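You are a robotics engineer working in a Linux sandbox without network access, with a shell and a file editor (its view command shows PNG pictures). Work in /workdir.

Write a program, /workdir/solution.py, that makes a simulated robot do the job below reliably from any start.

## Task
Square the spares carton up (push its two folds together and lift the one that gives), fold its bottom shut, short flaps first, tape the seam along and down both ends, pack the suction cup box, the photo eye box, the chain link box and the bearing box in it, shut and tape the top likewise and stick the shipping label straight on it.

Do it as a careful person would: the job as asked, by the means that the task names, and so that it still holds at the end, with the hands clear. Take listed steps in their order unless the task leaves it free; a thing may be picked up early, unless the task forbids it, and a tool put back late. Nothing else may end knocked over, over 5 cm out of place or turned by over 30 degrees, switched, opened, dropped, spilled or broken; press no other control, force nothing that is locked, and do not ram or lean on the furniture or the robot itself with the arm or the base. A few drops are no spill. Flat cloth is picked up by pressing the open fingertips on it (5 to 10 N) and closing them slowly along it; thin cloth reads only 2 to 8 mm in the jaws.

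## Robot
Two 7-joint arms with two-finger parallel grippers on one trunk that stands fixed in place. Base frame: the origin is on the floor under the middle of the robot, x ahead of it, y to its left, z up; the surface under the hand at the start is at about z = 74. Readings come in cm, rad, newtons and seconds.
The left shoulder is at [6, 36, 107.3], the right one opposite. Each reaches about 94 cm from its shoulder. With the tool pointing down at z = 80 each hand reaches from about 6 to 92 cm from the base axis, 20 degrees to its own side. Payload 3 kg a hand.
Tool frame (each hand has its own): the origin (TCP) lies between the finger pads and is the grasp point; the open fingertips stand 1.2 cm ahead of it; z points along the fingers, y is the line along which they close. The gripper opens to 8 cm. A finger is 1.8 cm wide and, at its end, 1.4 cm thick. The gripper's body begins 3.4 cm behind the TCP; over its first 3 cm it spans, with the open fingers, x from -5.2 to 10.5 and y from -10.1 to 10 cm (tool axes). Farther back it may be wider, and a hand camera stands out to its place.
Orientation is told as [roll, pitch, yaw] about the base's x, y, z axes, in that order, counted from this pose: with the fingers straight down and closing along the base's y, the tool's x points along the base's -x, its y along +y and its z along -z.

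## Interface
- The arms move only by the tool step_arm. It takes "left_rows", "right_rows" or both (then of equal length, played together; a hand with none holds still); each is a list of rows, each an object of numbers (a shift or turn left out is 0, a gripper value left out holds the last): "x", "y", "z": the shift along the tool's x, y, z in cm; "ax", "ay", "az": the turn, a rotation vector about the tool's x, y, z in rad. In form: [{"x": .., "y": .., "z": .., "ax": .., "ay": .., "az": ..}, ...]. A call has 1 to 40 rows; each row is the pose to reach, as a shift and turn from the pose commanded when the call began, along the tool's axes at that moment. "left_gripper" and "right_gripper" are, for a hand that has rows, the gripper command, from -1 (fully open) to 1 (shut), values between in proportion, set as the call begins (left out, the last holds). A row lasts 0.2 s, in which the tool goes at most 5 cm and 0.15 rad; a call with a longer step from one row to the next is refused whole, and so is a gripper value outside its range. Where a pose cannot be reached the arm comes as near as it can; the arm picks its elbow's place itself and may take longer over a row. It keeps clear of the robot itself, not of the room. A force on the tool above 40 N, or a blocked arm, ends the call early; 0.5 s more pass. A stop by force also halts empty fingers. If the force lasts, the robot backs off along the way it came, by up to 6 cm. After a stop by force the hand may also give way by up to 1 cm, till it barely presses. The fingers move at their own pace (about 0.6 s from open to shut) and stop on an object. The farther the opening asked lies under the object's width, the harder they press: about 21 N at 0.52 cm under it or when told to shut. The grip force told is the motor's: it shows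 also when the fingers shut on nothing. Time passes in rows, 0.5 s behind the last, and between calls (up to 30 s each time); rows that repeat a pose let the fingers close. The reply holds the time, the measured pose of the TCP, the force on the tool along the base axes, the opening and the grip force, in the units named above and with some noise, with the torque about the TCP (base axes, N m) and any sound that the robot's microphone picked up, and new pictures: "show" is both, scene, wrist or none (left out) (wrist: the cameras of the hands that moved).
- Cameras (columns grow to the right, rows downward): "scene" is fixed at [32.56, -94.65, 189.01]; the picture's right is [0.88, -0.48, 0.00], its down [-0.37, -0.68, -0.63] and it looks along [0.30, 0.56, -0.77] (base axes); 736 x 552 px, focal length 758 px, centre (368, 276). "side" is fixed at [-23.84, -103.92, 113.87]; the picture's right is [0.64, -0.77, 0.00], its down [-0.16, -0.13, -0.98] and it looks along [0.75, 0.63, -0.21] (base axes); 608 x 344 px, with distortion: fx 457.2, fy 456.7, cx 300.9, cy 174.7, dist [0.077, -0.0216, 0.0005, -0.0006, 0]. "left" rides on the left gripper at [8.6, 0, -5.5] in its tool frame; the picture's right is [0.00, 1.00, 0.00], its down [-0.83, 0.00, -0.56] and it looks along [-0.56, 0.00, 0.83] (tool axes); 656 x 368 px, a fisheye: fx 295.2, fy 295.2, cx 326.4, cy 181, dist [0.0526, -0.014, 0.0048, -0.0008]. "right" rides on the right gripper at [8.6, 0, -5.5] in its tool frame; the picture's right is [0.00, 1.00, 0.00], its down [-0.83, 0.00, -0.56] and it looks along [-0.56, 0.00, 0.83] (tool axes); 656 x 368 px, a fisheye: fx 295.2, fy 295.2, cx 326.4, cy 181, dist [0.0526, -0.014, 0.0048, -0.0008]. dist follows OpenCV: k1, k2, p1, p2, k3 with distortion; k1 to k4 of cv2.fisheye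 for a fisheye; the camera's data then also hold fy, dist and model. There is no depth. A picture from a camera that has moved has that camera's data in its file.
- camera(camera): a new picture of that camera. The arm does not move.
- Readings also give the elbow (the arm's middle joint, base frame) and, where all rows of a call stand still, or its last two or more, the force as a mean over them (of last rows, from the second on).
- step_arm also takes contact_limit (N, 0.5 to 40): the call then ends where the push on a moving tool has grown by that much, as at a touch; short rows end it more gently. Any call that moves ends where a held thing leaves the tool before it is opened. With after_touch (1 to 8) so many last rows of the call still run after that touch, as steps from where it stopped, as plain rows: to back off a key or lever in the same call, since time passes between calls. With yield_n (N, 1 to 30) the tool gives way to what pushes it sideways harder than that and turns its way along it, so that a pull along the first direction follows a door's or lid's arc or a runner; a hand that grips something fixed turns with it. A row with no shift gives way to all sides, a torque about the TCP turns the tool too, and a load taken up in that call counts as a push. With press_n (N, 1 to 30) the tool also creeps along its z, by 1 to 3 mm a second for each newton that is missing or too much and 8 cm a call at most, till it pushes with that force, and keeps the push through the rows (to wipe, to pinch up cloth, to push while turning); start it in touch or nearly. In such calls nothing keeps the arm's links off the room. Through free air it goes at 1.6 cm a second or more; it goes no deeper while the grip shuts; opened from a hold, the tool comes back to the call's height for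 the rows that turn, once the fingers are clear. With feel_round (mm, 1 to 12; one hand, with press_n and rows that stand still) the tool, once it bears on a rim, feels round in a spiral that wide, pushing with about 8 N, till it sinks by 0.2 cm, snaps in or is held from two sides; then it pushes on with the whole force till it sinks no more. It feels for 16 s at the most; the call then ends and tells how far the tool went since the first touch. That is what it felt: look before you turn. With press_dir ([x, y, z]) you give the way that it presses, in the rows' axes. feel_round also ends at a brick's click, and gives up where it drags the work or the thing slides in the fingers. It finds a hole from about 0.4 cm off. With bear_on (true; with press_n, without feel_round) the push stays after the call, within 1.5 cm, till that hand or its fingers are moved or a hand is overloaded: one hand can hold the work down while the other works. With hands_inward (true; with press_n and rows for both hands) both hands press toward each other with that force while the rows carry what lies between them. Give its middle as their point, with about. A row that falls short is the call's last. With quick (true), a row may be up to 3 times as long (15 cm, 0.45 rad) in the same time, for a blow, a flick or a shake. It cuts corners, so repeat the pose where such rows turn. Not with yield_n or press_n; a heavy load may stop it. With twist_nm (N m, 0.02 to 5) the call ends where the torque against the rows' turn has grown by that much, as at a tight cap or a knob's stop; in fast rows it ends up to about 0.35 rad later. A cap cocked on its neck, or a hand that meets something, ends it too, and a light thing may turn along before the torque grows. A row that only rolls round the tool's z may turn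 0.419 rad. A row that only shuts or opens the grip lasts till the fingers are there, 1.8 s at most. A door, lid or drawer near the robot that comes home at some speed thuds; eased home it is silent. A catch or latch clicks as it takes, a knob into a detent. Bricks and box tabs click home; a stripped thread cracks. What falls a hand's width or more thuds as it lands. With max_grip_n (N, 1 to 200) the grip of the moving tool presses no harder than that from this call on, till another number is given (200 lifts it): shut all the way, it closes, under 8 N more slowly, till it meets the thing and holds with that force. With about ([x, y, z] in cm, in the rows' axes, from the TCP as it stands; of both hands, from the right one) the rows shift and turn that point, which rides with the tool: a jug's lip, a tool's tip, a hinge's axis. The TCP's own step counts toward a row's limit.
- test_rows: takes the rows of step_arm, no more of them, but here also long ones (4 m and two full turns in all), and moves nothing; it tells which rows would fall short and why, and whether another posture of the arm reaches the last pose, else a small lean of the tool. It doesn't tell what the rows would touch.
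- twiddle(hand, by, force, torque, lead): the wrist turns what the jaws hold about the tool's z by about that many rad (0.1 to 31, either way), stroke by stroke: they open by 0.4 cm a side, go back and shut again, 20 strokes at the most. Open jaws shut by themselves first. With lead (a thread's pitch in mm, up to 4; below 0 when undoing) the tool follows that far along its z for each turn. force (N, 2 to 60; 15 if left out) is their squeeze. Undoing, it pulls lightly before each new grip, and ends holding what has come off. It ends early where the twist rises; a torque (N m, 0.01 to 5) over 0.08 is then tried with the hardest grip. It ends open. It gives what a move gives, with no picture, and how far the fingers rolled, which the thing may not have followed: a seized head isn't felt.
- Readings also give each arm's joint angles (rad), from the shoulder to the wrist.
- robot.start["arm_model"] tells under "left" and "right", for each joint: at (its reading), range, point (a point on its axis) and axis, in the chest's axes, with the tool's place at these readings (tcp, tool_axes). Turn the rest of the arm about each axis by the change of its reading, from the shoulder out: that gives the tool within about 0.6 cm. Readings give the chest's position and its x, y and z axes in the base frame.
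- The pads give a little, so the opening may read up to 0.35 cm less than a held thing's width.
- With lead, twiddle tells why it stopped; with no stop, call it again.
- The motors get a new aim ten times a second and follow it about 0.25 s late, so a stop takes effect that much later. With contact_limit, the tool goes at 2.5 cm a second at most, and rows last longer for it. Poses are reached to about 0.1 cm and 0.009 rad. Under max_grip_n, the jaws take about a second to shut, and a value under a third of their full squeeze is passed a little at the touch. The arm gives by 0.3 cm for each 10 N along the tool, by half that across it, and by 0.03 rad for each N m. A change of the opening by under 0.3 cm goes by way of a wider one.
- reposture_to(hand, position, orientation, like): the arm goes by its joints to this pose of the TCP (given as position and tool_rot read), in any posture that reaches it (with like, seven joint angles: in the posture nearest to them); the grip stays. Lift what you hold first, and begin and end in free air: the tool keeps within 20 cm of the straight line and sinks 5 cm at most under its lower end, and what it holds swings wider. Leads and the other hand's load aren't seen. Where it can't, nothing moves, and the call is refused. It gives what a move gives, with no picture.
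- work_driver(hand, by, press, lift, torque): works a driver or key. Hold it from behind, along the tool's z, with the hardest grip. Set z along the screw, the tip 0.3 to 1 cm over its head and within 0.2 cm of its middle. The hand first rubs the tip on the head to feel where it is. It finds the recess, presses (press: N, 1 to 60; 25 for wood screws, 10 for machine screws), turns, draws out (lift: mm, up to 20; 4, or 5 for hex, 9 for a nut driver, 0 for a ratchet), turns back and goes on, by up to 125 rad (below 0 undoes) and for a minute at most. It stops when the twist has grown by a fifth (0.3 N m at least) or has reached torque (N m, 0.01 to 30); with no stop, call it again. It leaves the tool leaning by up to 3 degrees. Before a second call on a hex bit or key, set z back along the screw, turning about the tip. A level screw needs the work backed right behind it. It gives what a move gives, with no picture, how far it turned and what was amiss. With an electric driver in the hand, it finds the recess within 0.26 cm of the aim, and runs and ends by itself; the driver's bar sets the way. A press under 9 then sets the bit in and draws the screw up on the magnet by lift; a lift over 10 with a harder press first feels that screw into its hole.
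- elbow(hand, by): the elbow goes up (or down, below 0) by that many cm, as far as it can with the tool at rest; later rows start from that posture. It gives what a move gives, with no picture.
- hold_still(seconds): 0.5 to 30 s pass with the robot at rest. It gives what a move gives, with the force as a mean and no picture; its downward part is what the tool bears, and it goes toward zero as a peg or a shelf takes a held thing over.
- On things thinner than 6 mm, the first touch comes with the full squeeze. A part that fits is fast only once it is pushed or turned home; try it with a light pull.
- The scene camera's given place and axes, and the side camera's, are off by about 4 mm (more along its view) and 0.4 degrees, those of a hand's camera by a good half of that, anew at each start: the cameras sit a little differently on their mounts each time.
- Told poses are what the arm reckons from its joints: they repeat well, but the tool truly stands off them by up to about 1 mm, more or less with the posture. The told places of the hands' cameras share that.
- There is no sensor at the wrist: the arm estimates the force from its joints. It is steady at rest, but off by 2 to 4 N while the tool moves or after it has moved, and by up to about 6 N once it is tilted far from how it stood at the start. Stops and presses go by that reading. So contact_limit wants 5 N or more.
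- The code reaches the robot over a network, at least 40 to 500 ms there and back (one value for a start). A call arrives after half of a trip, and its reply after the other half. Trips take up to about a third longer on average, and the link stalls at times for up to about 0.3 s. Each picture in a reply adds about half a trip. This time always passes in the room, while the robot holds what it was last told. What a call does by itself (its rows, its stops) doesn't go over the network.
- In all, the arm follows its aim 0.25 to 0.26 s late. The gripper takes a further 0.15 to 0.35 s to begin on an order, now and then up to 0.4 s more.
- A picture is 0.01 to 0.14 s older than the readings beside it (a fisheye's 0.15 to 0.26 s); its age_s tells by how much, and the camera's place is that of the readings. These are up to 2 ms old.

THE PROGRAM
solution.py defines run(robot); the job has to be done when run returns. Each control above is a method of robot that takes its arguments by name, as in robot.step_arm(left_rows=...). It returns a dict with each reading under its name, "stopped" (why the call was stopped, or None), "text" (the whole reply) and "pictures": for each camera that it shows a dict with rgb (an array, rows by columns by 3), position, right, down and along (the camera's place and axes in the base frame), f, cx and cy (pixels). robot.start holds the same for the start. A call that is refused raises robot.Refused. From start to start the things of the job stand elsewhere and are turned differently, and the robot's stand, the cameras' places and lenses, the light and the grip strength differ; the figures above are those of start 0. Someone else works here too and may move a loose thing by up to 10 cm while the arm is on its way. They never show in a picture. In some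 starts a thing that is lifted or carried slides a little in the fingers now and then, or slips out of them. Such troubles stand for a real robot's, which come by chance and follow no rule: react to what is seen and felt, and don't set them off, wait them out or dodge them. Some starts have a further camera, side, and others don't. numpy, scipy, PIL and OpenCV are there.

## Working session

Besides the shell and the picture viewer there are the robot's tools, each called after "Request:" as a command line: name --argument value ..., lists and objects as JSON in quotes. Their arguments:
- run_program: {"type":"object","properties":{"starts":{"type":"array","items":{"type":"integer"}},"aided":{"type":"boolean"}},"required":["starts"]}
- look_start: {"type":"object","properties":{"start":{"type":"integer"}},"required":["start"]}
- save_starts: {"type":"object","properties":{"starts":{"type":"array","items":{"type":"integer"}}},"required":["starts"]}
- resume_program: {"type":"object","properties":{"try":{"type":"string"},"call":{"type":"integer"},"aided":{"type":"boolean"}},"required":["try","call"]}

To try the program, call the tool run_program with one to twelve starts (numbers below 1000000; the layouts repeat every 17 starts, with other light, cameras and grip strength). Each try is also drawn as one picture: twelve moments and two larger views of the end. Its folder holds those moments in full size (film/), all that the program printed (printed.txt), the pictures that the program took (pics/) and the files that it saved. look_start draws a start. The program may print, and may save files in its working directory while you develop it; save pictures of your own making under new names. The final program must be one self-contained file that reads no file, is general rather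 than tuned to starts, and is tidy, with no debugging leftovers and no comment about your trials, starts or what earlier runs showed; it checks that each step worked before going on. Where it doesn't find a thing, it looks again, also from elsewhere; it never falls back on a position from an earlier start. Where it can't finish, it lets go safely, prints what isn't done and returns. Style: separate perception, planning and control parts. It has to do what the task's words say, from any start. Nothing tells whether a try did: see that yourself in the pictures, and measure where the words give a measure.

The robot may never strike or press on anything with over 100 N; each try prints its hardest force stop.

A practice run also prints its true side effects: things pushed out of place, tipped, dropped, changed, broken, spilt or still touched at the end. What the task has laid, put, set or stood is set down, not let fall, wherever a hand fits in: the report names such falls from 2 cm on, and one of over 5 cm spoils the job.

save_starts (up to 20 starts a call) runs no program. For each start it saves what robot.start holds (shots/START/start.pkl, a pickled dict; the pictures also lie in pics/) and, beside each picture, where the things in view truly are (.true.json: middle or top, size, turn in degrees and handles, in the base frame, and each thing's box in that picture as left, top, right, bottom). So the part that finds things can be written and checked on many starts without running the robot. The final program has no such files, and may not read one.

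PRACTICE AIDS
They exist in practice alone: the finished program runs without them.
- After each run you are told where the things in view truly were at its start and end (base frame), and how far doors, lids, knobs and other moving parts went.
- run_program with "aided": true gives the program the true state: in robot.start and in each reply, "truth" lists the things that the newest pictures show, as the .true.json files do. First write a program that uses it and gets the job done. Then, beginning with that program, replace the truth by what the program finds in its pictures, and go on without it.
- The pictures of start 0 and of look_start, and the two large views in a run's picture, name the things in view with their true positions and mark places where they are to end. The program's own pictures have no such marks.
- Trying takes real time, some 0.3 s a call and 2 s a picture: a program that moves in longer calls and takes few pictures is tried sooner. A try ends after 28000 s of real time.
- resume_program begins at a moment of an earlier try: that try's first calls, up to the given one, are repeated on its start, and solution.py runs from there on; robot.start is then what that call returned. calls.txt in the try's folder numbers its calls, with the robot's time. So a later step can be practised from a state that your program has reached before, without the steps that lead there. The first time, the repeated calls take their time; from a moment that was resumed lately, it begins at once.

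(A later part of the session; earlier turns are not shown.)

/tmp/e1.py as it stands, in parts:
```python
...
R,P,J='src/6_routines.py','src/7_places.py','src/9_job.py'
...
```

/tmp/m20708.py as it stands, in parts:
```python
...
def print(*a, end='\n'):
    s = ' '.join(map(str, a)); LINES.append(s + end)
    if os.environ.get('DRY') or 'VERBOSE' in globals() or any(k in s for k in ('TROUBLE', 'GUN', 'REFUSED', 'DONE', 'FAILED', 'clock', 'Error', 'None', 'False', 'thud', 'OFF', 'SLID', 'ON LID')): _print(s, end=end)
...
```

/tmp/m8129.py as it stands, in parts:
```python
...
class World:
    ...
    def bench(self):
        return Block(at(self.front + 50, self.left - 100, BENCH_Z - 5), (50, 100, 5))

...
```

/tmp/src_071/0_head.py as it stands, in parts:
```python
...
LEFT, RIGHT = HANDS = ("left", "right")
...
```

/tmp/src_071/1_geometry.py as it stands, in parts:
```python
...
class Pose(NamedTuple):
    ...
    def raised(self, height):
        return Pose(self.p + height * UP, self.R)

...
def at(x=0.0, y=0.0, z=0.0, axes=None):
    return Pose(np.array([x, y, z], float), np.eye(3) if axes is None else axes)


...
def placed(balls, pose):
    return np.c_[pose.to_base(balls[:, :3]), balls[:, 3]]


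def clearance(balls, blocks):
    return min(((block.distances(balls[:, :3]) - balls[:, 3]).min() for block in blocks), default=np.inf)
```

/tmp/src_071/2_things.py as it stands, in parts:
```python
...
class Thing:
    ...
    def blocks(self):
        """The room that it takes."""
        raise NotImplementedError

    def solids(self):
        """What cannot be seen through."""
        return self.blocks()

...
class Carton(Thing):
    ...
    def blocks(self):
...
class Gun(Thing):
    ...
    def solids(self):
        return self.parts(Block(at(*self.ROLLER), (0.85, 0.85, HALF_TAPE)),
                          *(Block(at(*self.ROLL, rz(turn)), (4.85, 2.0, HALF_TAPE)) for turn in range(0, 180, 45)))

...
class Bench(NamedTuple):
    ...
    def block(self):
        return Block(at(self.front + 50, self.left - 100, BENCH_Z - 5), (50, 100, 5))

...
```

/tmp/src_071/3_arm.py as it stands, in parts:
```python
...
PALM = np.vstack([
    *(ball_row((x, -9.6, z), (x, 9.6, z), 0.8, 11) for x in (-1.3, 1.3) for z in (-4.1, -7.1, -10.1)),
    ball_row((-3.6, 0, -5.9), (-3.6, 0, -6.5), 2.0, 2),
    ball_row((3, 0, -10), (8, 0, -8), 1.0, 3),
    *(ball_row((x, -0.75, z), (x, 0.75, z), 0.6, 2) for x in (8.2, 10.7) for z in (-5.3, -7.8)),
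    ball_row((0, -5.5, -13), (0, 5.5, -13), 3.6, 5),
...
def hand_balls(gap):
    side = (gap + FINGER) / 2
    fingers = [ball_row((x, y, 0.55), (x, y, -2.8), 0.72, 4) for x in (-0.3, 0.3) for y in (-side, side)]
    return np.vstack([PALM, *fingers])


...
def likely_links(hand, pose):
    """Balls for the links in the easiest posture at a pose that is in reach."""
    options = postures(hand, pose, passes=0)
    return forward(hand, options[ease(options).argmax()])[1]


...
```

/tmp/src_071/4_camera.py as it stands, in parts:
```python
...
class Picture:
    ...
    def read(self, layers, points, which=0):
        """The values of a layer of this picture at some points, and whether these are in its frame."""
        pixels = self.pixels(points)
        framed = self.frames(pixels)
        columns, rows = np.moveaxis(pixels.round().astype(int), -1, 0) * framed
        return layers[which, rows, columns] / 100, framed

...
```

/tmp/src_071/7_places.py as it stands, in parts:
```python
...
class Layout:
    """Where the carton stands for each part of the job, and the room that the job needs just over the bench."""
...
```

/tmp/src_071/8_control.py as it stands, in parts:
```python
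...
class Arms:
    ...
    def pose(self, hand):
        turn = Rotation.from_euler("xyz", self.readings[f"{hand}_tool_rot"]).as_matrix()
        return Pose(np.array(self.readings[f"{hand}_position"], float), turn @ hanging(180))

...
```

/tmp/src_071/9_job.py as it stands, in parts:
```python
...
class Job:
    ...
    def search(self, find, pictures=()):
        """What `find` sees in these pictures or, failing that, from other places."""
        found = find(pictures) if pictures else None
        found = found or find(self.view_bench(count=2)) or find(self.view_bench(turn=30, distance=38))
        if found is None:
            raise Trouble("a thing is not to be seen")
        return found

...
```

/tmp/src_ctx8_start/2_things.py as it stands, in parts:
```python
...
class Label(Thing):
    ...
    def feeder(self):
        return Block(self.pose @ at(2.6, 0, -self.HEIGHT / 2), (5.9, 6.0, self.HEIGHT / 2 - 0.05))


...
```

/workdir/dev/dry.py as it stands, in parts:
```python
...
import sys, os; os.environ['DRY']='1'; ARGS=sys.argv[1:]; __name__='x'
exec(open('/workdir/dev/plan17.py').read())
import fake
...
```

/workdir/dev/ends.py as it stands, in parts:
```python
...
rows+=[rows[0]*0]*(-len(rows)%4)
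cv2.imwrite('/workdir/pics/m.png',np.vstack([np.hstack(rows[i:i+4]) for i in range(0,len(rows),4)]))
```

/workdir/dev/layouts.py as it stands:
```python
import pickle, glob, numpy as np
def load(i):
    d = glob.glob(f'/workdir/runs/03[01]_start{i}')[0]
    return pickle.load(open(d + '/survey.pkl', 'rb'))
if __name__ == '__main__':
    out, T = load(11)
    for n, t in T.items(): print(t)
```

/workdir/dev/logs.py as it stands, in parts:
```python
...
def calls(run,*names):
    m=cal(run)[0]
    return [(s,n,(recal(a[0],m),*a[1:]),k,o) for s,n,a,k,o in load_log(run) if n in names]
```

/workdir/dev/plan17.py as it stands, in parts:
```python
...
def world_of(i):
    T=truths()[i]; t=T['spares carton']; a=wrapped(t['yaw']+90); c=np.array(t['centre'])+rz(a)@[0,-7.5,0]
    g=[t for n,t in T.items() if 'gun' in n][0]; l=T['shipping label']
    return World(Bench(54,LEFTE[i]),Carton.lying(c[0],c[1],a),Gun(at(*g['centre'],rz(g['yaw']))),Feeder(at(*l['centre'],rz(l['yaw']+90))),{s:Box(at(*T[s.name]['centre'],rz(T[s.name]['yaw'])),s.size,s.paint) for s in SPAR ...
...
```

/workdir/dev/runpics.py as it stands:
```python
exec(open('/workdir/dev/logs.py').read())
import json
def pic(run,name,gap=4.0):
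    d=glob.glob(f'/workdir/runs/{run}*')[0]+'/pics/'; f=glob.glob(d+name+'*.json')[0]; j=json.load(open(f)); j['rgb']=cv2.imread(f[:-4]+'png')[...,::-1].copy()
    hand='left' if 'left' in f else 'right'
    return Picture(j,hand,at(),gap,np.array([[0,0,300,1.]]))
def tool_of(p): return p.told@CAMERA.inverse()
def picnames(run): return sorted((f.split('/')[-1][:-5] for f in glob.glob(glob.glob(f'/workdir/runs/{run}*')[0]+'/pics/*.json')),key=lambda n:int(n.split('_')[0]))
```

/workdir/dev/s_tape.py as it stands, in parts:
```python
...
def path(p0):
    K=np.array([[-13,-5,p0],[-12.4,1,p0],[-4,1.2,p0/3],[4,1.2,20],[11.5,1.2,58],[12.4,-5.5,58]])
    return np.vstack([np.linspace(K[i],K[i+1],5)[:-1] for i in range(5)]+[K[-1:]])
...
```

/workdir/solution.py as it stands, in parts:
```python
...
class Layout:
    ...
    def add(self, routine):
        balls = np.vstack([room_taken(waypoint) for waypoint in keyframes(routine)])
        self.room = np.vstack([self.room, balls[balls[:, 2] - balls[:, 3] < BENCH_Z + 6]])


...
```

```bash
cd /workdir && cat src/0_head.py src/8_control.py
```

```text
"""Erects, packs, tapes and labels the spares carton.

Parts: geometry, models of the things, model of the arms, perception, planning,
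control, and the job itself. Lengths are in cm, forces in N, joint angles in rad
and all other angles in degrees.
"""
import itertools
from contextlib import contextmanager, suppress
from copy import copy
from dataclasses import dataclass, field, replace
from functools import cache, cached_property, lru_cache, partial
from typing import NamedTuple

import cv2
import numpy as np
from scipy.ndimage import map_coordinates
from scipy.optimize import least_squares
from scipy.sparse.csgraph import dijkstra
from scipy.spatial import cKDTree
from scipy.spatial.distance import cdist
from scipy.spatial.transform import Rotation

LEFT, RIGHT = HANDS = ("left", "right")
OTHER = {LEFT: RIGHT, RIGHT: LEFT}


class Trouble(Exception):
    """A step did not come out as it should."""


# ===================================================================== control

class Arms:
    """Moves the arms, and keeps track of the poses that they were last told."""

    ROW_TIME, ROW_TURN, MOST_ROWS = 0.2, 7.0, 40
    GIVE = np.array([0.015, 0.015, 0.03])   # cm for each newton, along the tool's axes

    def __init__(self, robot):
        self.robot = robot
        self.readings = robot.hold_still(seconds=0.5)
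        self.aims = {hand: self.pose(hand) for hand in HANDS}
        self.mountings = {hand: at() for hand in HANDS}     # of the cameras, from their told places
        self.loads = dict.fromkeys(HANDS)                   # balls in the tool's frame
        self.ways_back = []                                 # strokes that undo the last ones

    def pose(self, hand):
        turn = Rotation.from_euler("xyz", self.readings[f"{hand}_tool_rot"]).as_matrix()
        return Pose(np.array(self.readings[f"{hand}_position"], float), turn @ hanging(180))

    def joints(self, hand):
        return np.array(self.readings[f"{hand}_joint angles"])

    def gap(self, hand):
        return self.readings[f"{hand}_finger_gap"]

    def force(self, hand):
        return np.array(self.readings.get(f"{hand}_mean force", self.readings[f"{hand}_force"]))

    def carried(self, hand):
        balls = hand_balls(self.gap(hand))
        return balls if self.loads[hand] is None else np.vstack([balls, self.loads[hand]])

    def balls(self, hand):
        return arm_balls(hand, self.joints(hand), self.carried(hand))

    def pictures(self, hands):
        self.readings = self.robot.hold_still(seconds=0.5)
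        bare = {hand: arm_balls(hand, self.joints(hand), hand_balls(self.gap(hand))) for hand in HANDS}
        shots = {hand: self.robot.camera(camera=hand)["pictures"][hand] for hand in hands}
        return [Picture(shots[hand], hand, self.mountings[hand], self.gap(hand), bare[OTHER[hand]]) for hand in hands]

    def rows_of(self, step):
        """For each hand the poses of a stroke's rows, after the pose where it begins."""
        paths = {hand: [self.aims[hand]] for hand in step.waypoints[0].poses()}
        for waypoint in step.waypoints:
            legs = {hand: (paths[hand][-1], goal) for hand, goal in waypoint.poses().items()}
            rows = max(max(start.distance(goal) / (step.speed * self.ROW_TIME), start.angle(goal) / self.ROW_TURN)
                       for start, goal in legs.values())
            for hand, (start, goal) in legs.items():
                paths[hand] += [start.toward(goal, share) for share in shares(rows)]
        return {hand: path + path[-1:] * round(step.dwell / self.ROW_TIME) for hand, path in paths.items()}

    def play(self, step):
        """Plays a stroke; raises Trouble where it is cut short."""
        paths = self.rows_of(step)
        gap_before = min(WIDE_OPEN, max(map(self.gap, paths)))
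        for first in range(1, max(map(len, paths.values())), self.MOST_ROWS):
            if stopped := self.send({hand: path[first:first + self.MOST_ROWS] for hand, path in paths.items()}, step):
                break
        self.remember(step, paths, gap_before)
        self.check(stopped)
        for hand, path in paths.items():
            if step.holds and not max(step.holds - 0.5, step.holds / 2) <= self.gap(hand) <= step.holds + 0.4:
                self.emptied(hand)
                raise Trouble(f"the {hand} hand does not hold what it should")
            if step.press is not None and self.pose(hand).distance(path[-1]) > 1.8:
                raise Trouble(f"the {hand} hand did not meet what it was to press on")

    def check(self, stopped):
        """A thud may tell of a lost load before the robot does."""
        thud = "thud" in str(self.readings.get("heard"))
        for hand in HANDS:
            if f"({hand} hand): the held thing left" in str(stopped) or (thud and self.loads[hand] is not None):
                self.emptied(hand)
                raise Trouble(f"the {hand} hand has lost what it held")
        if stopped:
            raise Trouble(stopped)

    def emptied(self, hand):
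        self.loads[hand], self.ways_back = None, []

    def remember(self, step, paths, gap_before):
        """Keeps the way back from as far as a stroke got; there is none past a press or a release."""
        if step.gap or step.press is not None:
            for hand in paths:
                self.emptied(hand)
            return
        rows = [Waypoint(**dict(zip(paths, poses))) for poses in zip(*paths.values())]
        misses = [sum(self.pose(hand).distance(pose) + self.pose(hand).angle(pose) / 5
                      for hand, pose in row.poses().items()) for row in rows]
        opening = {} if step.gap is None else {"gap": gap_before, "dwell": 0.6}
        self.ways_back.append(stroke(*rows[max(np.argmin(misses) - 1, 0)::-1], speed=min(step.speed, 5), **opening))

    def retrace(self):
        """Undoes the last strokes, so that what was picked up is set down where it was."""
        try:
            for step in self.ways_back[::-1]:
                self.play(step)
        finally:
            self.ways_back = []

    def send(self, paths, step):
        """Gives the reason why the rows were cut short, if they were."""
        orders = {} if step.limit is None else {"contact_limit": step.limit}
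        for hand, path in paths.items():
            aim = self.aims[hand]
            pressed = np.zeros(3) if step.press is None else unit(step.press) @ aim.R
            rows = [np.r_[pose.p - pressed * (pose.p @ pressed), Rotation.from_matrix(pose.R).as_rotvec()]
                    for pose in (aim.inverse() @ pose for pose in path)]
            orders[f"{hand}_rows"] = [dict(zip(("x", "y", "z", "ax", "ay", "az"), row.tolist())) for row in rows]
            if step.gap is not None:
                orders[f"{hand}_gripper"] = float(1 - 2 * step.gap / WIDE_OPEN)
            if step.press is not None:
                orders.update(press_n=float(norm(step.press)), press_dir=pressed.tolist(), bear_on=step.bear_on)
        self.readings = self.robot.step_arm(**orders)
        stopped = self.readings["stopped"] or next((key for key in self.readings if "out of reach" in key), None)
        for hand, path in paths.items():
            self.aims[hand] = self.likely_aim(hand, path[-1]) if stopped or step.press is not None else path[-1]
        return stopped

    def likely_aim(self, hand, asked):
        """After a stop or a press, the robot aims where it stands but for what it gives under the push."""
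        pose = self.pose(hand)
        axes = asked.R if pose.angle(asked) < 1.5 else pose.R
        return Pose(pose.to_base(-self.GIVE * (self.force(hand) @ pose.R)), axes)

    def feel(self, waypoints, direction, push):
        """Goes through the right hand's waypoints till it is pushed that hard; gives the number of the last one."""
        pushes = []
        for waypoint in waypoints:
            self.play(stroke(waypoint, speed=3, dwell=0.4))
            pushes.append(self.force(RIGHT) @ direction)
            if pushes[-1] - np.median(pushes[:6]) >= push:
                break
        if pushes[-1] - min(pushes) < 0.7 * push:
            raise Trouble("nothing is felt where the carton should be")
        return len(pushes) - 1

    def travel(self, hand, pose, posture, obstacles):
        """Takes an arm by its joints to a pose; tells whether it found a way."""
        if self.aims[hand].distance(pose) < 3 and np.abs(self.joints(hand) - posture).max() < 0.35:
            self.play(stroke(Waypoint(**{hand: pose})))
            return True
        if distance_between(arm_balls(hand, posture, self.carried(hand)), self.balls(OTHER[hand])) < 1:
            return False
        way = joint_way(hand, self.joints(hand), posture, self.carried(hand), obstacles, self.balls(OTHER[hand]))
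        if way is None:
            return False
        stops = [mix(first, second, share) for first, second in zip(way, way[1:])
                 for share in shares(np.abs(second - first).max() / 0.9)]
        for joints in stops[:-1]:
            self.reposture(hand, forward(hand, joints)[0], joints)
        self.reposture(hand, pose, posture)
        return True

    def reposture(self, hand, pose, joints):
        """Where the robot refuses to go by its joints, the tool takes the same way in rows."""
        turn = Rotation.from_matrix(pose.R @ hanging(180)).as_euler("xyz")
        if any(hand in step.waypoints[0].poses() for step in self.ways_back):
            self.ways_back = []
        try:
            self.readings = self.robot.reposture_to(hand=hand, position=pose.p.tolist(), orientation=turn.tolist(),
                                                    like=joints.tolist())
        except self.robot.Refused:
            way = [forward(hand, mix(self.joints(hand), joints, share))[0] for share in shares(6)[:-1]] + [pose]
            self.play(stroke(*(Waypoint(**{hand: passed}) for passed in way)))
        else:
            self.aims[hand] = self.likely_aim(hand, pose) if self.readings["stopped"] else pose
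            self.check(self.readings["stopped"])

    def lower_elbow(self, hand, by):
        self.readings, self.ways_back = self.robot.elbow(hand=hand, by=-by), []
```

```bash
cd /workdir && cat > dev/tile.py <<'E'
"""tile.py RUN_start:num,num ... -> pics/m.png"""
import sys,glob,cv2,numpy as np
ims=[]
for a in sys.argv[1:]:
    r,ns=a.split(':')
    for n in ns.split(','):
        f=glob.glob(f'/workdir/runs/{r}/pics/{int(n):03d}_*.png')[0]
        im=cv2.resize(cv2.imread(f)[::-1,::-1],(410,230),interpolation=cv2.INTER_AREA); cv2.putText(im,r[-3:]+':'+n,(3,16),0,.6,(0,255,255),2); ims.append(im)
ims+=[ims[0]*0]*(-len(ims)%4)
cv2.imwrite('/workdir/pics/m.png',np.vstack([np.hstack(ims[i:i+4]) for i in range(0,len(ims),4)]))
E
python3 dev/tile.py 071_start127:347,374,408,417 071_start137:524,539,552,556 071_start129:45,59,64,83 071_start134:633,649,686,712; sed -n '351,366p;386,401p' runs/071_start127/calls.txt | tr '\n' ';'; echo; sed -n '518,540p' runs/071_start137/calls.txt | tr '\n' ';'
```

```text
351 693.2 s step_arm;352 695.3 s step_arm;353 698.1 s step_arm;354 698.9 s step_arm;355 701.0 s reposture_to;356 702.2 s hold_still;357 702.3 s camera;358 702.5 s camera;359 708.1 s reposture_to;360 709.9 s reposture_to;361 711.6 s reposture_to;362 712.8 s hold_still;363 712.9 s camera;364 715.1 s reposture_to;365 716.9 s reposture_to;366 718.1 s hold_still;386 767.5 s reposture_to;387 769.1 s reposture_to;388 770.6 s reposture_to;389 772.2 s reposture_to;390 773.7 s reposture_to;391 775.3 s reposture_to;392 776.8 s reposture_to;393 778.1 s reposture_to;394 780.1 s reposture_to;395 781.7 s reposture_to;396 782.9 s hold_still;397 783.0 s camera;398 785.1 s reposture_to;399 786.7 s reposture_to;400 788.4 s reposture_to;401 789.2 s step_arm;
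518 1014.1 s camera;519 1016.0 s step_arm;520 1016.8 s step_arm;521 1017.6 s step_arm;522 1019.2 s step_arm;523 1021.0 s step_arm;524 1023.2 s step_arm;525 1024.2 s step_arm;526 1029.6 s step_arm;527 1030.4 s step_arm;528 1033.2 s step_arm;529 1034.9 s step_arm;530 1036.3 s step_arm;531 1037.8 s step_arm;532 1038.8 s hold_still;533 1038.9 s camera;534 1043.9 s reposture_to;535 1046.1 s reposture_to;536 1047.9 s reposture_to;537 1049.3 s step_arm;538 1050.4 s hold_still;539 1050.5 s camera;540 1052.8 s step_arm;
```

View /workdir/pics/m.png

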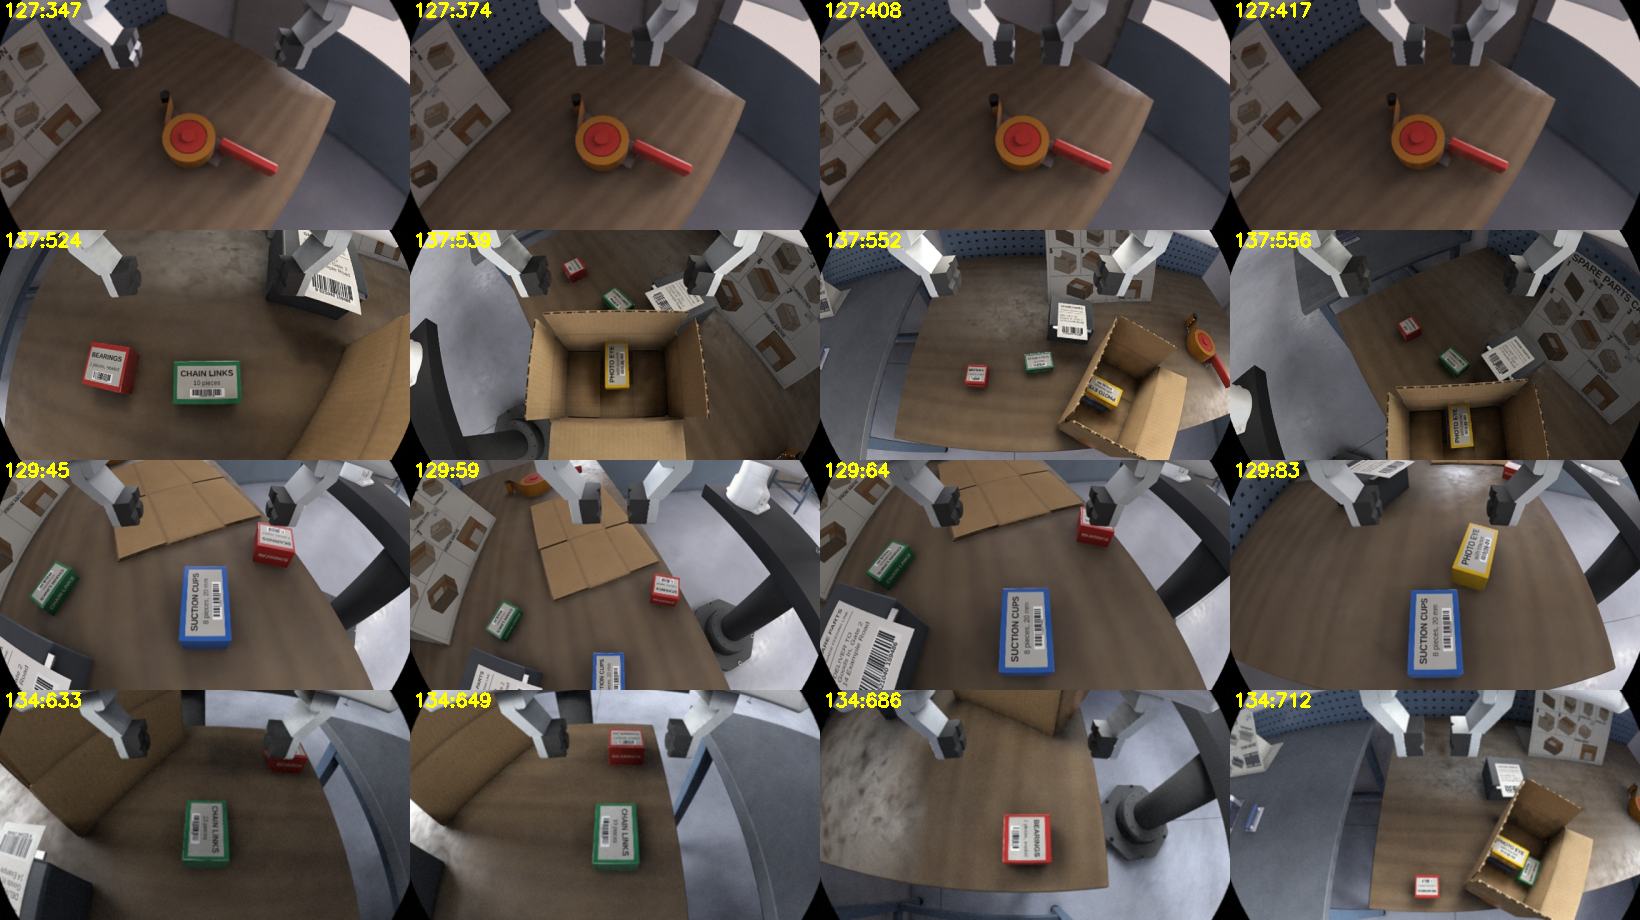

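```bash
cd /workdir && grep -n "TOUCH" src/*.py | head -8; grep -n "def taking_box" -A14 src/6_routines.py; grep -n "def usable_grasps" -A32 src/*.py; python3 - <<'E'
import glob,os
d='runs/071_start137'
P=sorted(glob.glob(d+'/pics/*.png'),key=lambda f:int(os.path.basename(f).split('_')[0]))[4:]
C=[l.split() for l in open(d+'/calls.txt')]
cams=[c for c in C if c[-1]=='camera']
for p,c in zip(P,cams):
    if 520<int(os.path.basename(p)[:3])<600: print(os.path.basename(p),c)
E
```

```text
src/6_routines.py:41:TOUCH = 12.0
src/6_routines.py:109:            stroke(Waypoint(left(12.3, 0.3), right(-27.2, 0.25)), limit=TOUCH),
src/6_routines.py:134:            stroke(by_flap(carton, first), limit=TOUCH),
src/6_routines.py:162:            stroke(by_short_flaps(carton), limit=TOUCH),
src/6_routines.py:192:            stroke(held(carton, 1.5), limit=TOUCH),
src/6_routines.py:210:            stroke(held(start, 40, 1.5), limit=TOUCH),
src/6_routines.py:234:            stroke(Waypoint(left=steadying()), limit=TOUCH),
src/6_routines.py:255:            stroke(both(first), limit=TOUCH),
488:def taking_box(box, grasp):
489-    return [stroke(Waypoint(**{grasp.hand: box.pose @ grasp.tool @ at(z=-12)}), gap=grasp.gap),
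490-            stroke(grasp.on(box, 3, held=False)),
491-            stroke(grasp.on(box, held=False), limit=TOUCH),
492-            pinch(grasp.on(box), grasp.width),
493-            stroke(grasp.on(box, 1.5), speed=5, holds=grasp.width)]
494-
495-
496-def carrying_box(grasp, route):
497-    return [stroke(*map(grasp.on, route), holds=grasp.width)]
498-
499-
500-def setting_box(grasp, aloft, descent):
501-    """Lowers a box from aloft through some places."""
502-    place = descent[-1]
src/7_places.py:143:def usable_grasps(box, options, obstacles):
src/7_places.py-144-    """Those that are in reach and free, with how much room they leave, in the order of the options."""
src/7_places.py-145-    for hand, tool, width in options:
src/7_places.py-146-        pose = box.pose @ tool
src/7_places.py-147-        poses = [pose, pose.raised(3), pose @ at(z=-7), pose.raised(8), pose @ at(z=-12)]
src/7_places.py-148-        if palm_is_free(poses, box, obstacles):
src/7_places.py-149-            room, gap = max((min(clearance(placed(hand_balls(gap), pose), obstacles), (gap - width) / 2), gap)
src/7_places.py-150-                            for gap in np.minimum(width + np.array([1.0, 1.6, 2.6]), WIDE_OPEN))
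src/7_places.py-151-            if (room >= 0.4 and min(reach(hand, pose), reach(hand, pose.raised(11)), reach(hand, poses[-1])) >= 0.3
src/7_places.py-152-                    and clearance(likely_links(hand, pose), obstacles) > 0.3):
src/7_places.py-153-                yield room, Grasp(hand, tool, width, gap)
src/7_places.py-154-
src/7_places.py-155-
src/7_places.py-156-def packing_grasp(world, carton, spare, box):
src/7_places.py-157-    """The roomiest grasp with which the left hand can take a box to the carton, or None."""
src/7_places.py-158-    gone = [world.boxes.get(other) for other in SPARES[:SPARES.index(spare) + 1]]
src/7_places.py-159-    obstacles = world.blocks(without=[world.carton, *gone]) + carton.blocks()
src/7_places.py-160-    options = [option for option in packing_grasps(box, SLOTS[spare])
src/7_places.py-161-               if -172 < wrapped((box.pose @ option[1]).heading - carton.pose.yaw - 180) < 20]
src/7_places.py-162-    return max(usable_grasps(box, options, obstacles), key=lambda found: round(found[0], 1), default=(0, None))[1]
src/7_places.py-163-
src/7_places.py-164-
src/7_places.py-165-def well_placed(world, layout, spare, box, to_spare=0.0):
src/7_places.py-166-    """Whether a box is out of the way and can be packed from where it lies."""
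src/7_places.py-167-    farther = replace(box, pose=box.pose.moved(to_spare, -to_spare))
src/7_places.py-168-    return (clearance(layout.room, box.blocks()) >= 1.0 + to_spare
src/7_places.py-169-            and all(packing_grasp(world, layout.packing, spare, place) for place in (farther, box)))
src/7_places.py-170-
src/7_places.py-171-
src/7_places.py-172-def is_free(world, spare, place, room):
src/7_places.py-173-    balls = balls_of(place.blocks())
src/7_places.py-174-    return world.bench.to_edge(balls).min() > 1 and clearance(balls, world.blocks(without=[world.boxes[spare]])) >= room
src/7_places.py-175-
524_left.png ['473', '938.4', 's', 'camera']
539_left.png ['487', '958.9', 's', 'camera']
546_right.png ['494', '972.7', 's', 'camera']
552_left.png ['500', '983.8', 's', 'camera']
556_left.png ['504', '989.0', 's', 'camera']
562_right.png ['510', '998.9', 's', 'camera']
565_right.png ['513', '1001.9', 's', 'camera']
571_left.png ['518', '1014.1', 's', 'camera']
586_left.png ['533', '1038.9', 's', 'camera']
592_left.png ['539', '1050.5', 's', 'camera']
```

```bash
cd /workdir && sed -n '468,487p' runs/071_start137/calls.txt | tr '\n' ';'; cat > /tmp/a137.py <<'E'
exec(open('/workdir/dev/runpics.py').read())
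for n in ('524','571','592'):
    p=pic('071_start137',n); t=tool_of(p); print(n,t.p.round(1),t.R.round(2).tolist())
E
python3 /tmp/a137.py; grep -n "def hand_balls" -B12 -A22 src/3_arm.py; grep -n "class Feeder" -A32 src/2_things.py
```

```text
468 932.6 s reposture_to;469 934.6 s reposture_to;470 936.2 s reposture_to;471 937.2 s step_arm;472 938.3 s hold_still;473 938.4 s camera;474 940.3 s step_arm;475 941.1 s step_arm;476 941.9 s step_arm;477 943.3 s step_arm;478 945.0 s step_arm;479 946.1 s step_arm;480 949.2 s step_arm;481 950.6 s step_arm;482 952.0 s step_arm;483 954.2 s step_arm;484 956.0 s reposture_to;485 957.7 s reposture_to;486 958.8 s hold_still;487 958.9 s camera;524 [76.4 13.8 88. ] [[-0.95, -0.1, -0.29], [-0.09, 1.0, -0.03], [0.29, 0.0, -0.96]]
571 [75.9 11.1 87.8] [[-0.12, 0.99, -0.0], [0.99, 0.12, -0.0], [-0.0, -0.0, -1.0]]
592 [70.1 31.  88. ] [[-0.96, -0.01, -0.29], [-0.01, 1.0, -0.0], [0.29, 0.0, -0.96]]
24-
25-
26-def hanging(azimuth, lean=0.0):
27-    """Axes of a tool that points down, its camera toward azimuth and its fingers leaning that way."""
28-    return rz(azimuth) @ ry(-lean) @ rx(180)
29-
30-
31-def drawn_in(hand, pose, by):
32-    """The pose brought level toward the hand's shoulder."""
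33-    return Pose(pose.p + by * unit((MIRROR[hand] @ SHOULDER - pose.p) * (1, 1, 0)), pose.R)
34-
35-
36:def hand_balls(gap):
37-    side = (gap + FINGER) / 2
38-    fingers = [ball_row((x, y, 0.55), (x, y, -2.8), 0.72, 4) for x in (-0.3, 0.3) for y in (-side, side)]
39-    return np.vstack([PALM, *fingers])
40-
41-
42-def forward(hand, joints):
43-    """Pose of the TCP and a cloud of balls for the links."""
44-    angles = np.degrees(joints)
45-    axes = rz(angles[0]) @ ry(angles[1]) @ rz(angles[2])
46-    upper = SHOULDER + UPPER_ARM * axes[:, 2]
47-    elbow = upper + ELBOW_CRANK * axes[:, 0]
48-    axes = axes @ ry(angles[3])
49-    fore = elbow - ELBOW_CRANK * axes[:, 0]
50-    wrist = fore + FOREARM * axes[:, 2]
51-    axes, mirror = axes @ rz(angles[4]) @ ry(angles[5]), MIRROR[hand]
52-    tcp = wrist - WRIST_CRANK * axes[:, 0] + HAND_LENGTH * axes[:, 2]
53-    bracket = wrist + 7.8 * axes[:, 1]
54-    links = np.vstack([ball_row(SHOULDER, upper, 7.0, 4), ball_row(elbow, wrist, 6.8, 8),
55-                       ball_row(bracket, mix(bracket, fore, 0.3), 5.2, 3)])
56-    return Pose(mirror @ tcp, mirror @ axes @ rz(angles[6]) @ mirror), placed(links, at(axes=mirror))
57-
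58-
239:class Feeder(Thing):
240-    """Told by the pose of the label that it offers."""
241-    HEIGHT = 7.5
242-
243-    def blocks(self):
244-        return [Block(self.pose @ at(3.0, 0, -3.85), (5.4, 5.9, 3.65)), *Label(self.pose).blocks()]
245-
246-    def paintwork(self):
247-        beside = np.vstack([np.linspace((-1.5, y, 0), (7.5, y, 0), 10) for y in (-4.9, 4.9)])
248-        return {**Label(self.pose).paintwork(), BLACK: self.pose.to_base(beside)}
249-
250-
251-class Bench(NamedTuple):
252-    front: float
253-    left: float
254-
255-    def block(self):
256-        return Block(at(self.front + 50, self.left - 100, BENCH_Z - 5), (50, 100, 5))
257-
258-    def to_edge(self, points):
259-        return np.minimum(points[..., 0] - self.front, self.left - points[..., 1])
260-
261-    def well_over(self, pose):
262-        return pose.moved(max(0, self.front + 14 - pose.p[0]), min(0, self.left - 14 - pose.p[1]))
263-
264-    def grid(self, height):
265-        x, y = np.mgrid[self.front:self.front + 50:0.5, self.left - 140:self.left:0.5]
266-        return np.dstack([x, y, np.full(x.shape, BENCH_Z + height)])
267-
268-
269-@dataclass
270-class World:
271-    """Where the things were seen last."""
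```

View /workdir/runs/071_start137/pics/524_left.png

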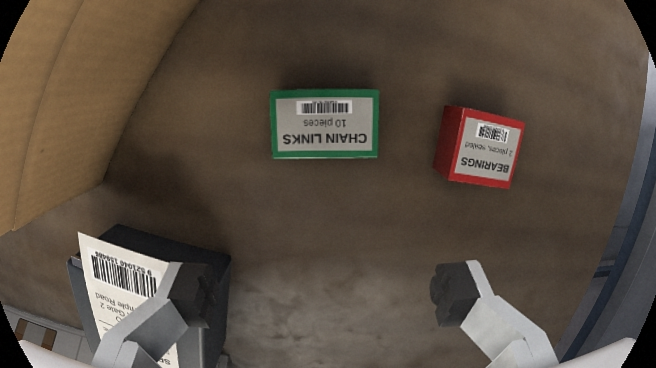

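```bash
cd /workdir && grep -n "def \|^[A-Za-z_]* =" dev/logs.py | head -20; grep -n "def true_world\|def world_of\|def truth" dev/*.py | head; sed -n 1,24p src/3_arm.py; grep -n "def palm_is_free" -B2 -A10 src/7_places.py; grep -n "def packing_grasps" -B22 -A14 src/7_places.py; sed -n 269,300p src/2_things.py
```

```text
5:def load_log(run): return pickle.load(open(glob.glob(f'/workdir/runs/{run}*')[0]+'/log.pkl','rb'))
6:def sheet(images,cols,scale=1.0,out='/workdir/pics/m.png',names=None):
12:def drawn(p,things,scale=2,around=(),half=None):
22:def survey(run):
26:def cal(run): return pickle.load(open(f'/workdir/runs/{run}/cal.pkl','rb'))
27:def recal(P,m):
31:def calls(run,*names):
dev/plan17.py:6:def truths():
dev/plan17.py:9:def world_of(i):
dev/truth.py:4:def truth_of(pictures): return {t['name']: t for p in pictures for t in p.truth or []}
dev/x_fuzz.py:3:def world_of(seed):


# =========================================================== model of the arms

SHOULDER = np.array([6.0, -36.0, 107.3])    # of the right arm; the left is its mirror image
MIRROR = {LEFT: np.diag([1.0, -1.0, 1.0]), RIGHT: np.eye(3)}
UPPER_ARM, ELBOW_CRANK, FOREARM, WRIST_CRANK, HAND_LENGTH = 31.6, 8.25, 38.4, 8.8, 20.7
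JOINT_MIN = np.array([-2.862, -1.728, -2.862, 0.467, -2.862, -0.576, -3.648])
JOINT_MAX = np.array([2.862, 1.728, 2.862, 3.037, 2.862, 3.124, 2.077])

WIDE_OPEN = 8.0
FINGER = 1.4                # thickness
TIP = 1.2                   # fingertips, ahead of the TCP
TIP_SIDE = 0.9              # half a finger's width
CAMERA = at(8.6, 0, -5.5, np.array([[0, -0.828, -0.561], [1, 0, 0], [0, -0.561, 0.828]]))
PALM = np.vstack([
    *(ball_row((x, -9.6, z), (x, 9.6, z), 0.8, 11) for x in (-1.3, 1.3) for z in (-4.1, -7.1, -10.1)),
    ball_row((-3.6, 0, -5.9), (-3.6, 0, -6.5), 2.0, 2),
    ball_row((3, 0, -10), (8, 0, -8), 1.0, 3),
    *(ball_row((x, -0.75, z), (x, 0.75, z), 0.6, 2) for x in (8.2, 10.7) for z in (-5.3, -7.8)),
    ball_row((0, -5.5, -13), (0, 5.5, -13), 3.6, 5),
    ball_row((0, 0, -16), (0, 0, -24), 5.3, 3),
])

133-
134-
135:def palm_is_free(poses, thing, obstacles):
136-    """Whether the hand's body clears the bench, a thing, the other things and whatever stands behind them."""
137-    x, _, z, radius = (palm := np.vstack([placed(PALM, pose) for pose in poses])).T
138-    return ((x + radius - (z - BENCH_Z) / 4).max() < max(FAR_LIMIT, thing.pose.p[0] + 2)
139-            and (z - radius).min() > BENCH_Z + 0.8
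140-            and clearance(palm, obstacles + thing.solids()) >= 0.9)
141-
142-
143-def usable_grasps(box, options, obstacles):
144-    """Those that are in reach and free, with how much room they leave, in the order of the options."""
145-    for hand, tool, width in options:
98-
99-class Slot(NamedTuple):
100-    """The boxes go into the carton as two stacks between the short flaps, where the floor is even."""
101-    side: int           # 1 at the back wall, -1 at the front wall
102-    length: float       # room across the seam
103-    hand_at: float      # place of the TCP across the seam
104-    lean: float
105-
106-
107-SLOTS = {SUCTION_CUPS: Slot(1, 9.2, -0.1, 10), PHOTO_EYE: Slot(1, 9.2, 0.3, 6),
108-         CHAIN_LINKS: Slot(-1, 5.3, -4.3, 17), BEARINGS: Slot(-1, 5.3, -4.3, 14)}
109-WIDEST_GRASP = 7.2
110-FAR_LIMIT = 90.0        # what stands behind the things of the job is not known
111-
112-
113-def sides_of(box):
114-    """Turns of the hand about a box, with the box's length and width as the hand then has it."""
115-    length, width = box.size[:2]
116-    turns = ((0, length, width), (180, length, width), (90, width, length), (270, width, length))
117-    return [turn for turn in turns if turn[2] <= WIDEST_GRASP]
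118-
119-
120:def packing_grasps(box, slot):
121-    for turn, length, width in sides_of(box):
122-        if length <= slot.length:
123-            middle = slot.side * (HALF_WIDTH - length / 2)
124-            offset = np.clip(middle - slot.hand_at, 1.1 - length / 2, length / 2 - 1.1)
125-            yield LEFT, at(0, 0, box.size[2] / 2 - 0.1, rz(turn)) @ at(offset, 0, 0, hanging(0, slot.lean)), width
126-
127-
128-def shifting_grasps(box):
129-    depths, leans = (0.8, 0.1), (0, 20, -20, 45)
130-    for depth, lean, hand, (turn, length, width) in itertools.product(depths, leans, HANDS, sides_of(box)):
131-        for offset in (0, 1.4 - length / 2, length / 2 - 1.4):
132-            yield hand, at(0, 0, box.size[2] / 2 - depth, rz(turn)) @ at(offset, 0, 0, hanging(0, lean)), width
133-
134-
@dataclass
class World:
    """Where the things were seen last."""
    bench: Bench
    carton: Carton = None
    gun: Gun = None
    feeder: Feeder = None
    boxes: dict = field(default_factory=dict)       # on the bench, by Spare
    packed: dict = field(default_factory=dict)      # in the carton's frame, by Spare

    def things(self, without=()):
        things = [self.carton, self.gun, self.feeder, *self.boxes.values()]
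        return [thing for thing in things if not any(thing is other for other in (None, *without))]

    def blocks(self, without=()):
        return [block for thing in self.things(without) for block in thing.blocks()]

    def solids(self, without=()):
        return [block for thing in self.things(without) for block in thing.solids()]

    def outline(self):
        return np.vstack([thing.outline() for thing in self.things()])

    def obstacles(self, without=()):
        return [self.bench.block()] + self.blocks(without)
```

```bash
cd /workdir && sed -n 1,22p dev/plan17.py | cut -c1-200; cat > /tmp/a137.py <<'E'
exec(open('/workdir/dev/runpics.py').read())
s=open('/workdir/dev/plan17.py').read()
import re
i=s.index('def truths'); m=re.search(r'\n(?=[a-zA-Z#])',s[s.index('def world_of')+5:]); exec(s[i:s.index('def world_of')+5+m.start()])
try: w=world_of(1)
except Exception as e:
    print(e); raise
L=Layout(w); print(L.packing.pose.p,L.packing.pose.yaw,L.packing.flaps)
box=w.boxes[CHAIN_LINKS]; print(box.pose.p,box.size,box.pose.yaw,w.feeder.pose.p,w.feeder.pose.yaw)
t=tool_of(pic('071_start137','524'))@at(z=12); print(t.p)
for up in (3,1.5,0):
    p=t.raised(up)
    print(up,'palm',[round(clearance(placed(PALM,p),o),2) for o in (L.packing.blocks(),w.feeder.blocks()[:1],w.feeder.blocks()[1:],w.boxes[BEARINGS].blocks())],
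      'hand',[round(clearance(placed(hand_balls(8),p),o),2) for o in ([w.bench.block()],box.solids())],'links',round(clearance(likely_links(LEFT,p),L.packing.blocks()),2))
E
python3 /tmp/a137.py
```

```text
import sys, time; sys.path.insert(0,'/workdir/dev')
import subprocess; import glob; exec(''.join(open(n).read() for n in sorted(glob.glob('/workdir/src/[0-9]*.py'))))
from layouts import load
import os, pickle
EDGE={11:58,12:58.5,16:58.5}; LEFTE=[38,44,38,33,33,38,27,27,36,48,38,48,43,33,33,27,48]
def truths():
    if not os.path.exists('/tmp/T.pkl'): pickle.dump([load(i)[1] for i in range(17)],open('/tmp/T.pkl','wb'))
    return pickle.load(open('/tmp/T.pkl','rb'))
def world_of(i):
    T=truths()[i]; t=T['spares carton']; a=wrapped(t['yaw']+90); c=np.array(t['centre'])+rz(a)@[0,-7.5,0]
    g=[t for n,t in T.items() if 'gun' in n][0]; l=T['shipping label']
    return World(Bench(54,LEFTE[i]),Carton.lying(c[0],c[1],a),Gun(at(*g['centre'],rz(g['yaw']))),Feeder(at(*l['centre'],rz(l['yaw']+90))),{s:Box(at(*T[s.name]['centre'],rz(T[s.name]['yaw'])),s.size,s.
def f(c): return f"({c.pose.p[0]:.0f},{c.pose.p[1]:.0f},{c.pose.yaw:.0f})"
if __name__=='__main__':
  for i in map(int,sys.argv[1:]) if sys.argv[1:] else range(17):
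    t0=time.time(); w=world_of(i); L=Layout(w); t1=time.time()
    print(i,*[f(getattr(L,k)) for k in 'opening standing folding taping turned packing'.split()],end=' | ')
    for _ in range(14):
        bad=sorted([s for s,b in w.boxes.items() if not well_placed(w,L,s,b)],key=lambda s:-w.boxes[s].pose.p[1])
        if not bad: break
        for s in bad:
            p=shifting_plan(w,L,s)
name 'LEFTE' is not definedTraceback (most recent call last):
  File "/tmp/a137.py", line 5, in <module>
    try: w=world_of(1)
           ~~~~~~~~^^^
  File "<string>", line 7, in world_of
NameError: name 'LEFTE' is not defined. Did you mean: 'LEFT'?
```

```bash
cd /workdir && sed -i "s/i=s.index('def truths')/i=s.index('EDGE=')/" /tmp/a137.py && sed -i "1a import os,pickle" /tmp/a137.py && python3 /tmp/a137.py; grep -n "def likely_links" -A10 src/3_arm.py; grep -n "def blocks" -A16 src/2_things.py | sed -n 1,60p
```

```text
[65.   -7.   79.24] 57.00000000000001 (0.0, 0.0, -76.0, 0.0)
[71.8 13.5 75.3] (7.0, 4.5, 2.6) -84.0 [85.3  0.4 81.5] -8.0
[72.91 13.46 76.54]
3 palm [np.float64(5.31), np.float64(6.46), np.float64(3.25), np.float64(4.88)] hand [np.float64(4.2), np.float64(1.83)] links 7.91
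1.5 palm [np.float64(5.31), np.float64(6.13), np.float64(2.94), np.float64(3.38)] hand [np.float64(2.7), np.float64(0.61)] links 6.71
0 palm [np.float64(5.31), np.float64(5.59), np.float64(2.41), np.float64(1.88)] hand [np.float64(1.2), np.float64(0.32)] links 5.59
123:def likely_links(hand, pose):
124-    """Balls for the links in the easiest posture at a pose that is in reach."""
125-    options = postures(hand, pose, passes=0)
126-    return forward(hand, options[ease(options).argmax()])[1]
127-
128-
129-def nearest_posture(hand, pose, joints):
130-    options = postures(hand, pose)
131-    return options[norm(options - joints).argmin()] if len(options) else None
132-
133-
42:    def blocks(self):
43-        """The room that it takes."""
44-        raise NotImplementedError
45-
46-    def solids(self):
47-        """What cannot be seen through."""
48-        return self.blocks()
49-
50-    def outline(self):
51-        """Pieces of the edges that show in a picture."""
52-        return np.vstack([block.edges() for block in self.blocks()])
53-
54-    def paintwork(self):
55-        """Points of the surface, by their paint."""
56-        return {}
57-
58-
--
105:    def blocks(self):
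106-        blocks = []
107-        for which, angle in enumerate(self.flaps):
108-            wall = self.wall(which)
109-            half, crease = (HALF_WIDTH, SHORT_CREASE) if which % 2 else (HALF_LENGTH, LONG_CREASE)
110-            blocks.append(Block(wall, (BOARD, half, crease)))
111-            for end, fold in ((1, angle), (-1, self.under)):
112-                flap = wall @ at(0, 0, end * crease, ry(-end * fold)) @ at(0, 0, end * FLAP / 2)
113-                blocks.append(Block(flap, (BOARD, half - 0.1, FLAP / 2)))
114-        return blocks
115-
116-    def tape_lines(self, aside):
117-        """Points beside the middle of the tape: on the right end, along the seam and on the left end."""
118-        lines = (((-END, LID - 3.6), (-END, LID - 1), 4),
119-                 ((-10.4, LID), (10.4, LID), 20),
120-                 ((END, LID - 1), (END, LID - 3.6), 4))
121-        return [self.pose.to_base(np.linspace((aside, *start), (aside, *end), count)) for start, end, count in lines]
--
135:    def blocks(self):
136-        return [Block(self.pose, np.array(self.size) / 2)]
137-
138-    def frame(self, inset):
139-        length, width, height = np.array(self.size) / 2
140-        return Block(self.pose @ at(z=height), (length - inset, width - inset, 0)).edges()
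141-
142-    def outline(self):
143-        """The largest face bears a pale panel."""
144-        return np.vstack([super().outline()] + [self.frame(0.45)] * (self.size[2] == min(self.size)))
145-
146-    def paintwork(self):
147-        sides = [self.frame(0).mean(1) - share * self.size[2] * self.pose.R[:, 2] for share in (0.2, 0.8)]
148-        return {self.paint: np.vstack([self.frame(0.2).mean(1), *sides])}
149-
150-    def over_bench(self, pose, lift=0.0):
151-        """Level, at the place and the turn of a pose."""
--
203:    def blocks(self):
204-        return self.parts(Block(at(*self.ROLL), (5.0, 5.0, 2.7)), Block(at(11.5, -3.7), (3.8, 2.5, 2.7)))
205-
206-    def solids(self):
207-        return self.parts(Block(at(*self.ROLLER), (0.85, 0.85, HALF_TAPE)),
208-                          *(Block(at(*self.ROLL, rz(turn)), (4.85, 2.0, HALF_TAPE)) for turn in range(0, 180, 45)))
```

```bash
cd /workdir && python3 - <<'E'
import ast,re,collections,tokenize,io
s=open('solution.py').read(); t=ast.parse(s)
toks=list(tokenize.generate_tokens(io.StringIO(s).readline))
cnt=collections.Counter(k.string for k in toks if k.type==tokenize.NAME)
names=set()
for n in ast.walk(t):
    if isinstance(n,(ast.FunctionDef,ast.ClassDef)): names.add(n.name)
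    if isinstance(n,ast.Name) and isinstance(n.ctx,ast.Store): names.add(n.id)
    if isinstance(n,ast.alias): names.add(n.asname or n.name)
print('once:',[n for n in names if cnt[n]<2])
for f in ast.walk(t):
    if isinstance(f,ast.FunctionDef):
        used={n.id for n in ast.walk(f) if isinstance(n,ast.Name) and isinstance(n.ctx,ast.Load)}
        st={n.id for n in ast.walk(f) if isinstance(n,ast.Name) and isinstance(n.ctx,ast.Store)}|{a.arg for a in f.args.args}
        u=st-used-{'self','_','cls'}
        if u: print('unused',f.name,u)
print('longest',sorted(((f.end_lineno-f.lineno+1,f.name) for f in ast.walk(t) if isinstance(f,ast.FunctionDef)),reverse=True)[:6])
print([l for l in s.splitlines() if re.search(r'\bopen\(|print\(|pickle|imwrite|sleep|TODO|trial|earlier run',l)])
print([k.string for k in toks if k.type==tokenize.COMMENT and k.string.startswith('# ==')])
print(max(map(len,s.splitlines())))
E
cmp solution.py runs/071_start127/solution.py && echo same
```

```text
once: ['__matmul__', 'run']
unused edges {'kept'}
longest [(37, 'run_tape'), (35, 'folding_long_flaps'), (34, 'joint_way'), (32, 'relaying_gun'), (32, 'opening'), (30, 'solutions')]
['        print(f"Trying again: {trouble}")', '            print(f"Stopped: {trouble}. Not done: {\', \'.join(name for name, _ in steps[number:])}.")']
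['# ==================================================================== geometry', '# ======================================================== models of the things', '# =========================================================== model of the arms', '# ======================================================== perception: pictures', "# ================================== perception: fitting a thing's model to edges", '# ============================================== perception: finding the things', '# ================================================== planning: how the hands move', '# ============================================= planning: where the work is done', '# ====================================================== planning: ways of the arms', '# ================================================ planning: what to do next', '# ===================================================================== control', '# ===================================================================== the job']
120
same
```

```bash
cd /workdir && grep -n "kept" src/*.py | head; grep -n "def edges" -A14 src/*.py | cut -c1-170
```

```text
src/4_camera.py:78:        for step, kept, angle in zip(steps, clear, angles):
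src/4_camera.py:81:                kept *= step >= cv2.remap(step, columns + side * x, rows + side * y, cv2.INTER_LINEAR)
src/1_geometry.py:117:    def edges(self):
src/1_geometry.py-118-        return self.pose.to_base(cuboid_edges(tuple(self.half)))
src/1_geometry.py-119-
src/1_geometry.py-120-    def balls(self, spacing=2.5):
src/1_geometry.py-121-        """The surface as a cloud of balls (x, y, z, radius) without size."""
src/1_geometry.py-122-        axes = [np.linspace(-1, 1, 2 + int(2 * half / spacing)) for half in self.half]
src/1_geometry.py-123-        grid = np.array(list(itertools.product(*axes)))
src/1_geometry.py-124-        points = self.pose.to_base(grid[np.abs(grid).max(1) == 1] * self.half)
src/1_geometry.py-125-        return np.c_[points, np.zeros(len(points))]
src/1_geometry.py-126-
src/1_geometry.py-127-
src/1_geometry.py-128-def pieces_of(line):
src/1_geometry.py-129-    """A line through some points as its pieces, each a start and an end."""
src/1_geometry.py-130-    return np.stack([line[:-1], line[1:]], 1)
src/1_geometry.py-131-
--
src/4_camera.py:69:    def edges(self):
src/4_camera.py-70-        """For each direction, from 0 to 100 how clearly an edge runs through each pixel."""
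src/4_camera.py-71-        detail = np.log(self.rgb.astype(np.float32) + 16)
src/4_camera.py-72-        detail -= cv2.GaussianBlur(detail, (0, 0), 5)
src/4_camera.py-73-        angles = np.arange(DIRECTIONS) * 180 / DIRECTIONS
src/4_camera.py-74-        steps = np.array([np.sqrt((cv2.filter2D(detail, -1, edge_filter(angle)) ** 2).mean(-1)) for angle in angles])
src/4_camera.py-75-        faint = 0.025 + 2.5 * np.median(steps[:, 40:240:3, 100:-100:3])
src/4_camera.py-76-        rows, columns = np.indices(self.rgb.shape[:2], np.float32)
src/4_camera.py-77-        clear = np.maximum(steps - np.roll(steps, DIRECTIONS // 2, 0), 0) * (steps > 0.7 * steps.max(0))
src/4_camera.py-78-        for step, kept, angle in zip(steps, clear, angles):
src/4_camera.py-79-            x, y = float(cos(angle)), float(sin(angle))
src/4_camera.py-80-            for side in (-1, 1):
src/4_camera.py-81-                kept *= step >= cv2.remap(step, columns + side * x, rows + side * y, cv2.INTER_LINEAR)
src/4_camera.py-82-        return (100 * clear ** 3 / (clear ** 3 + faint ** 3)).astype(np.uint8)
src/4_camera.py-83-
```

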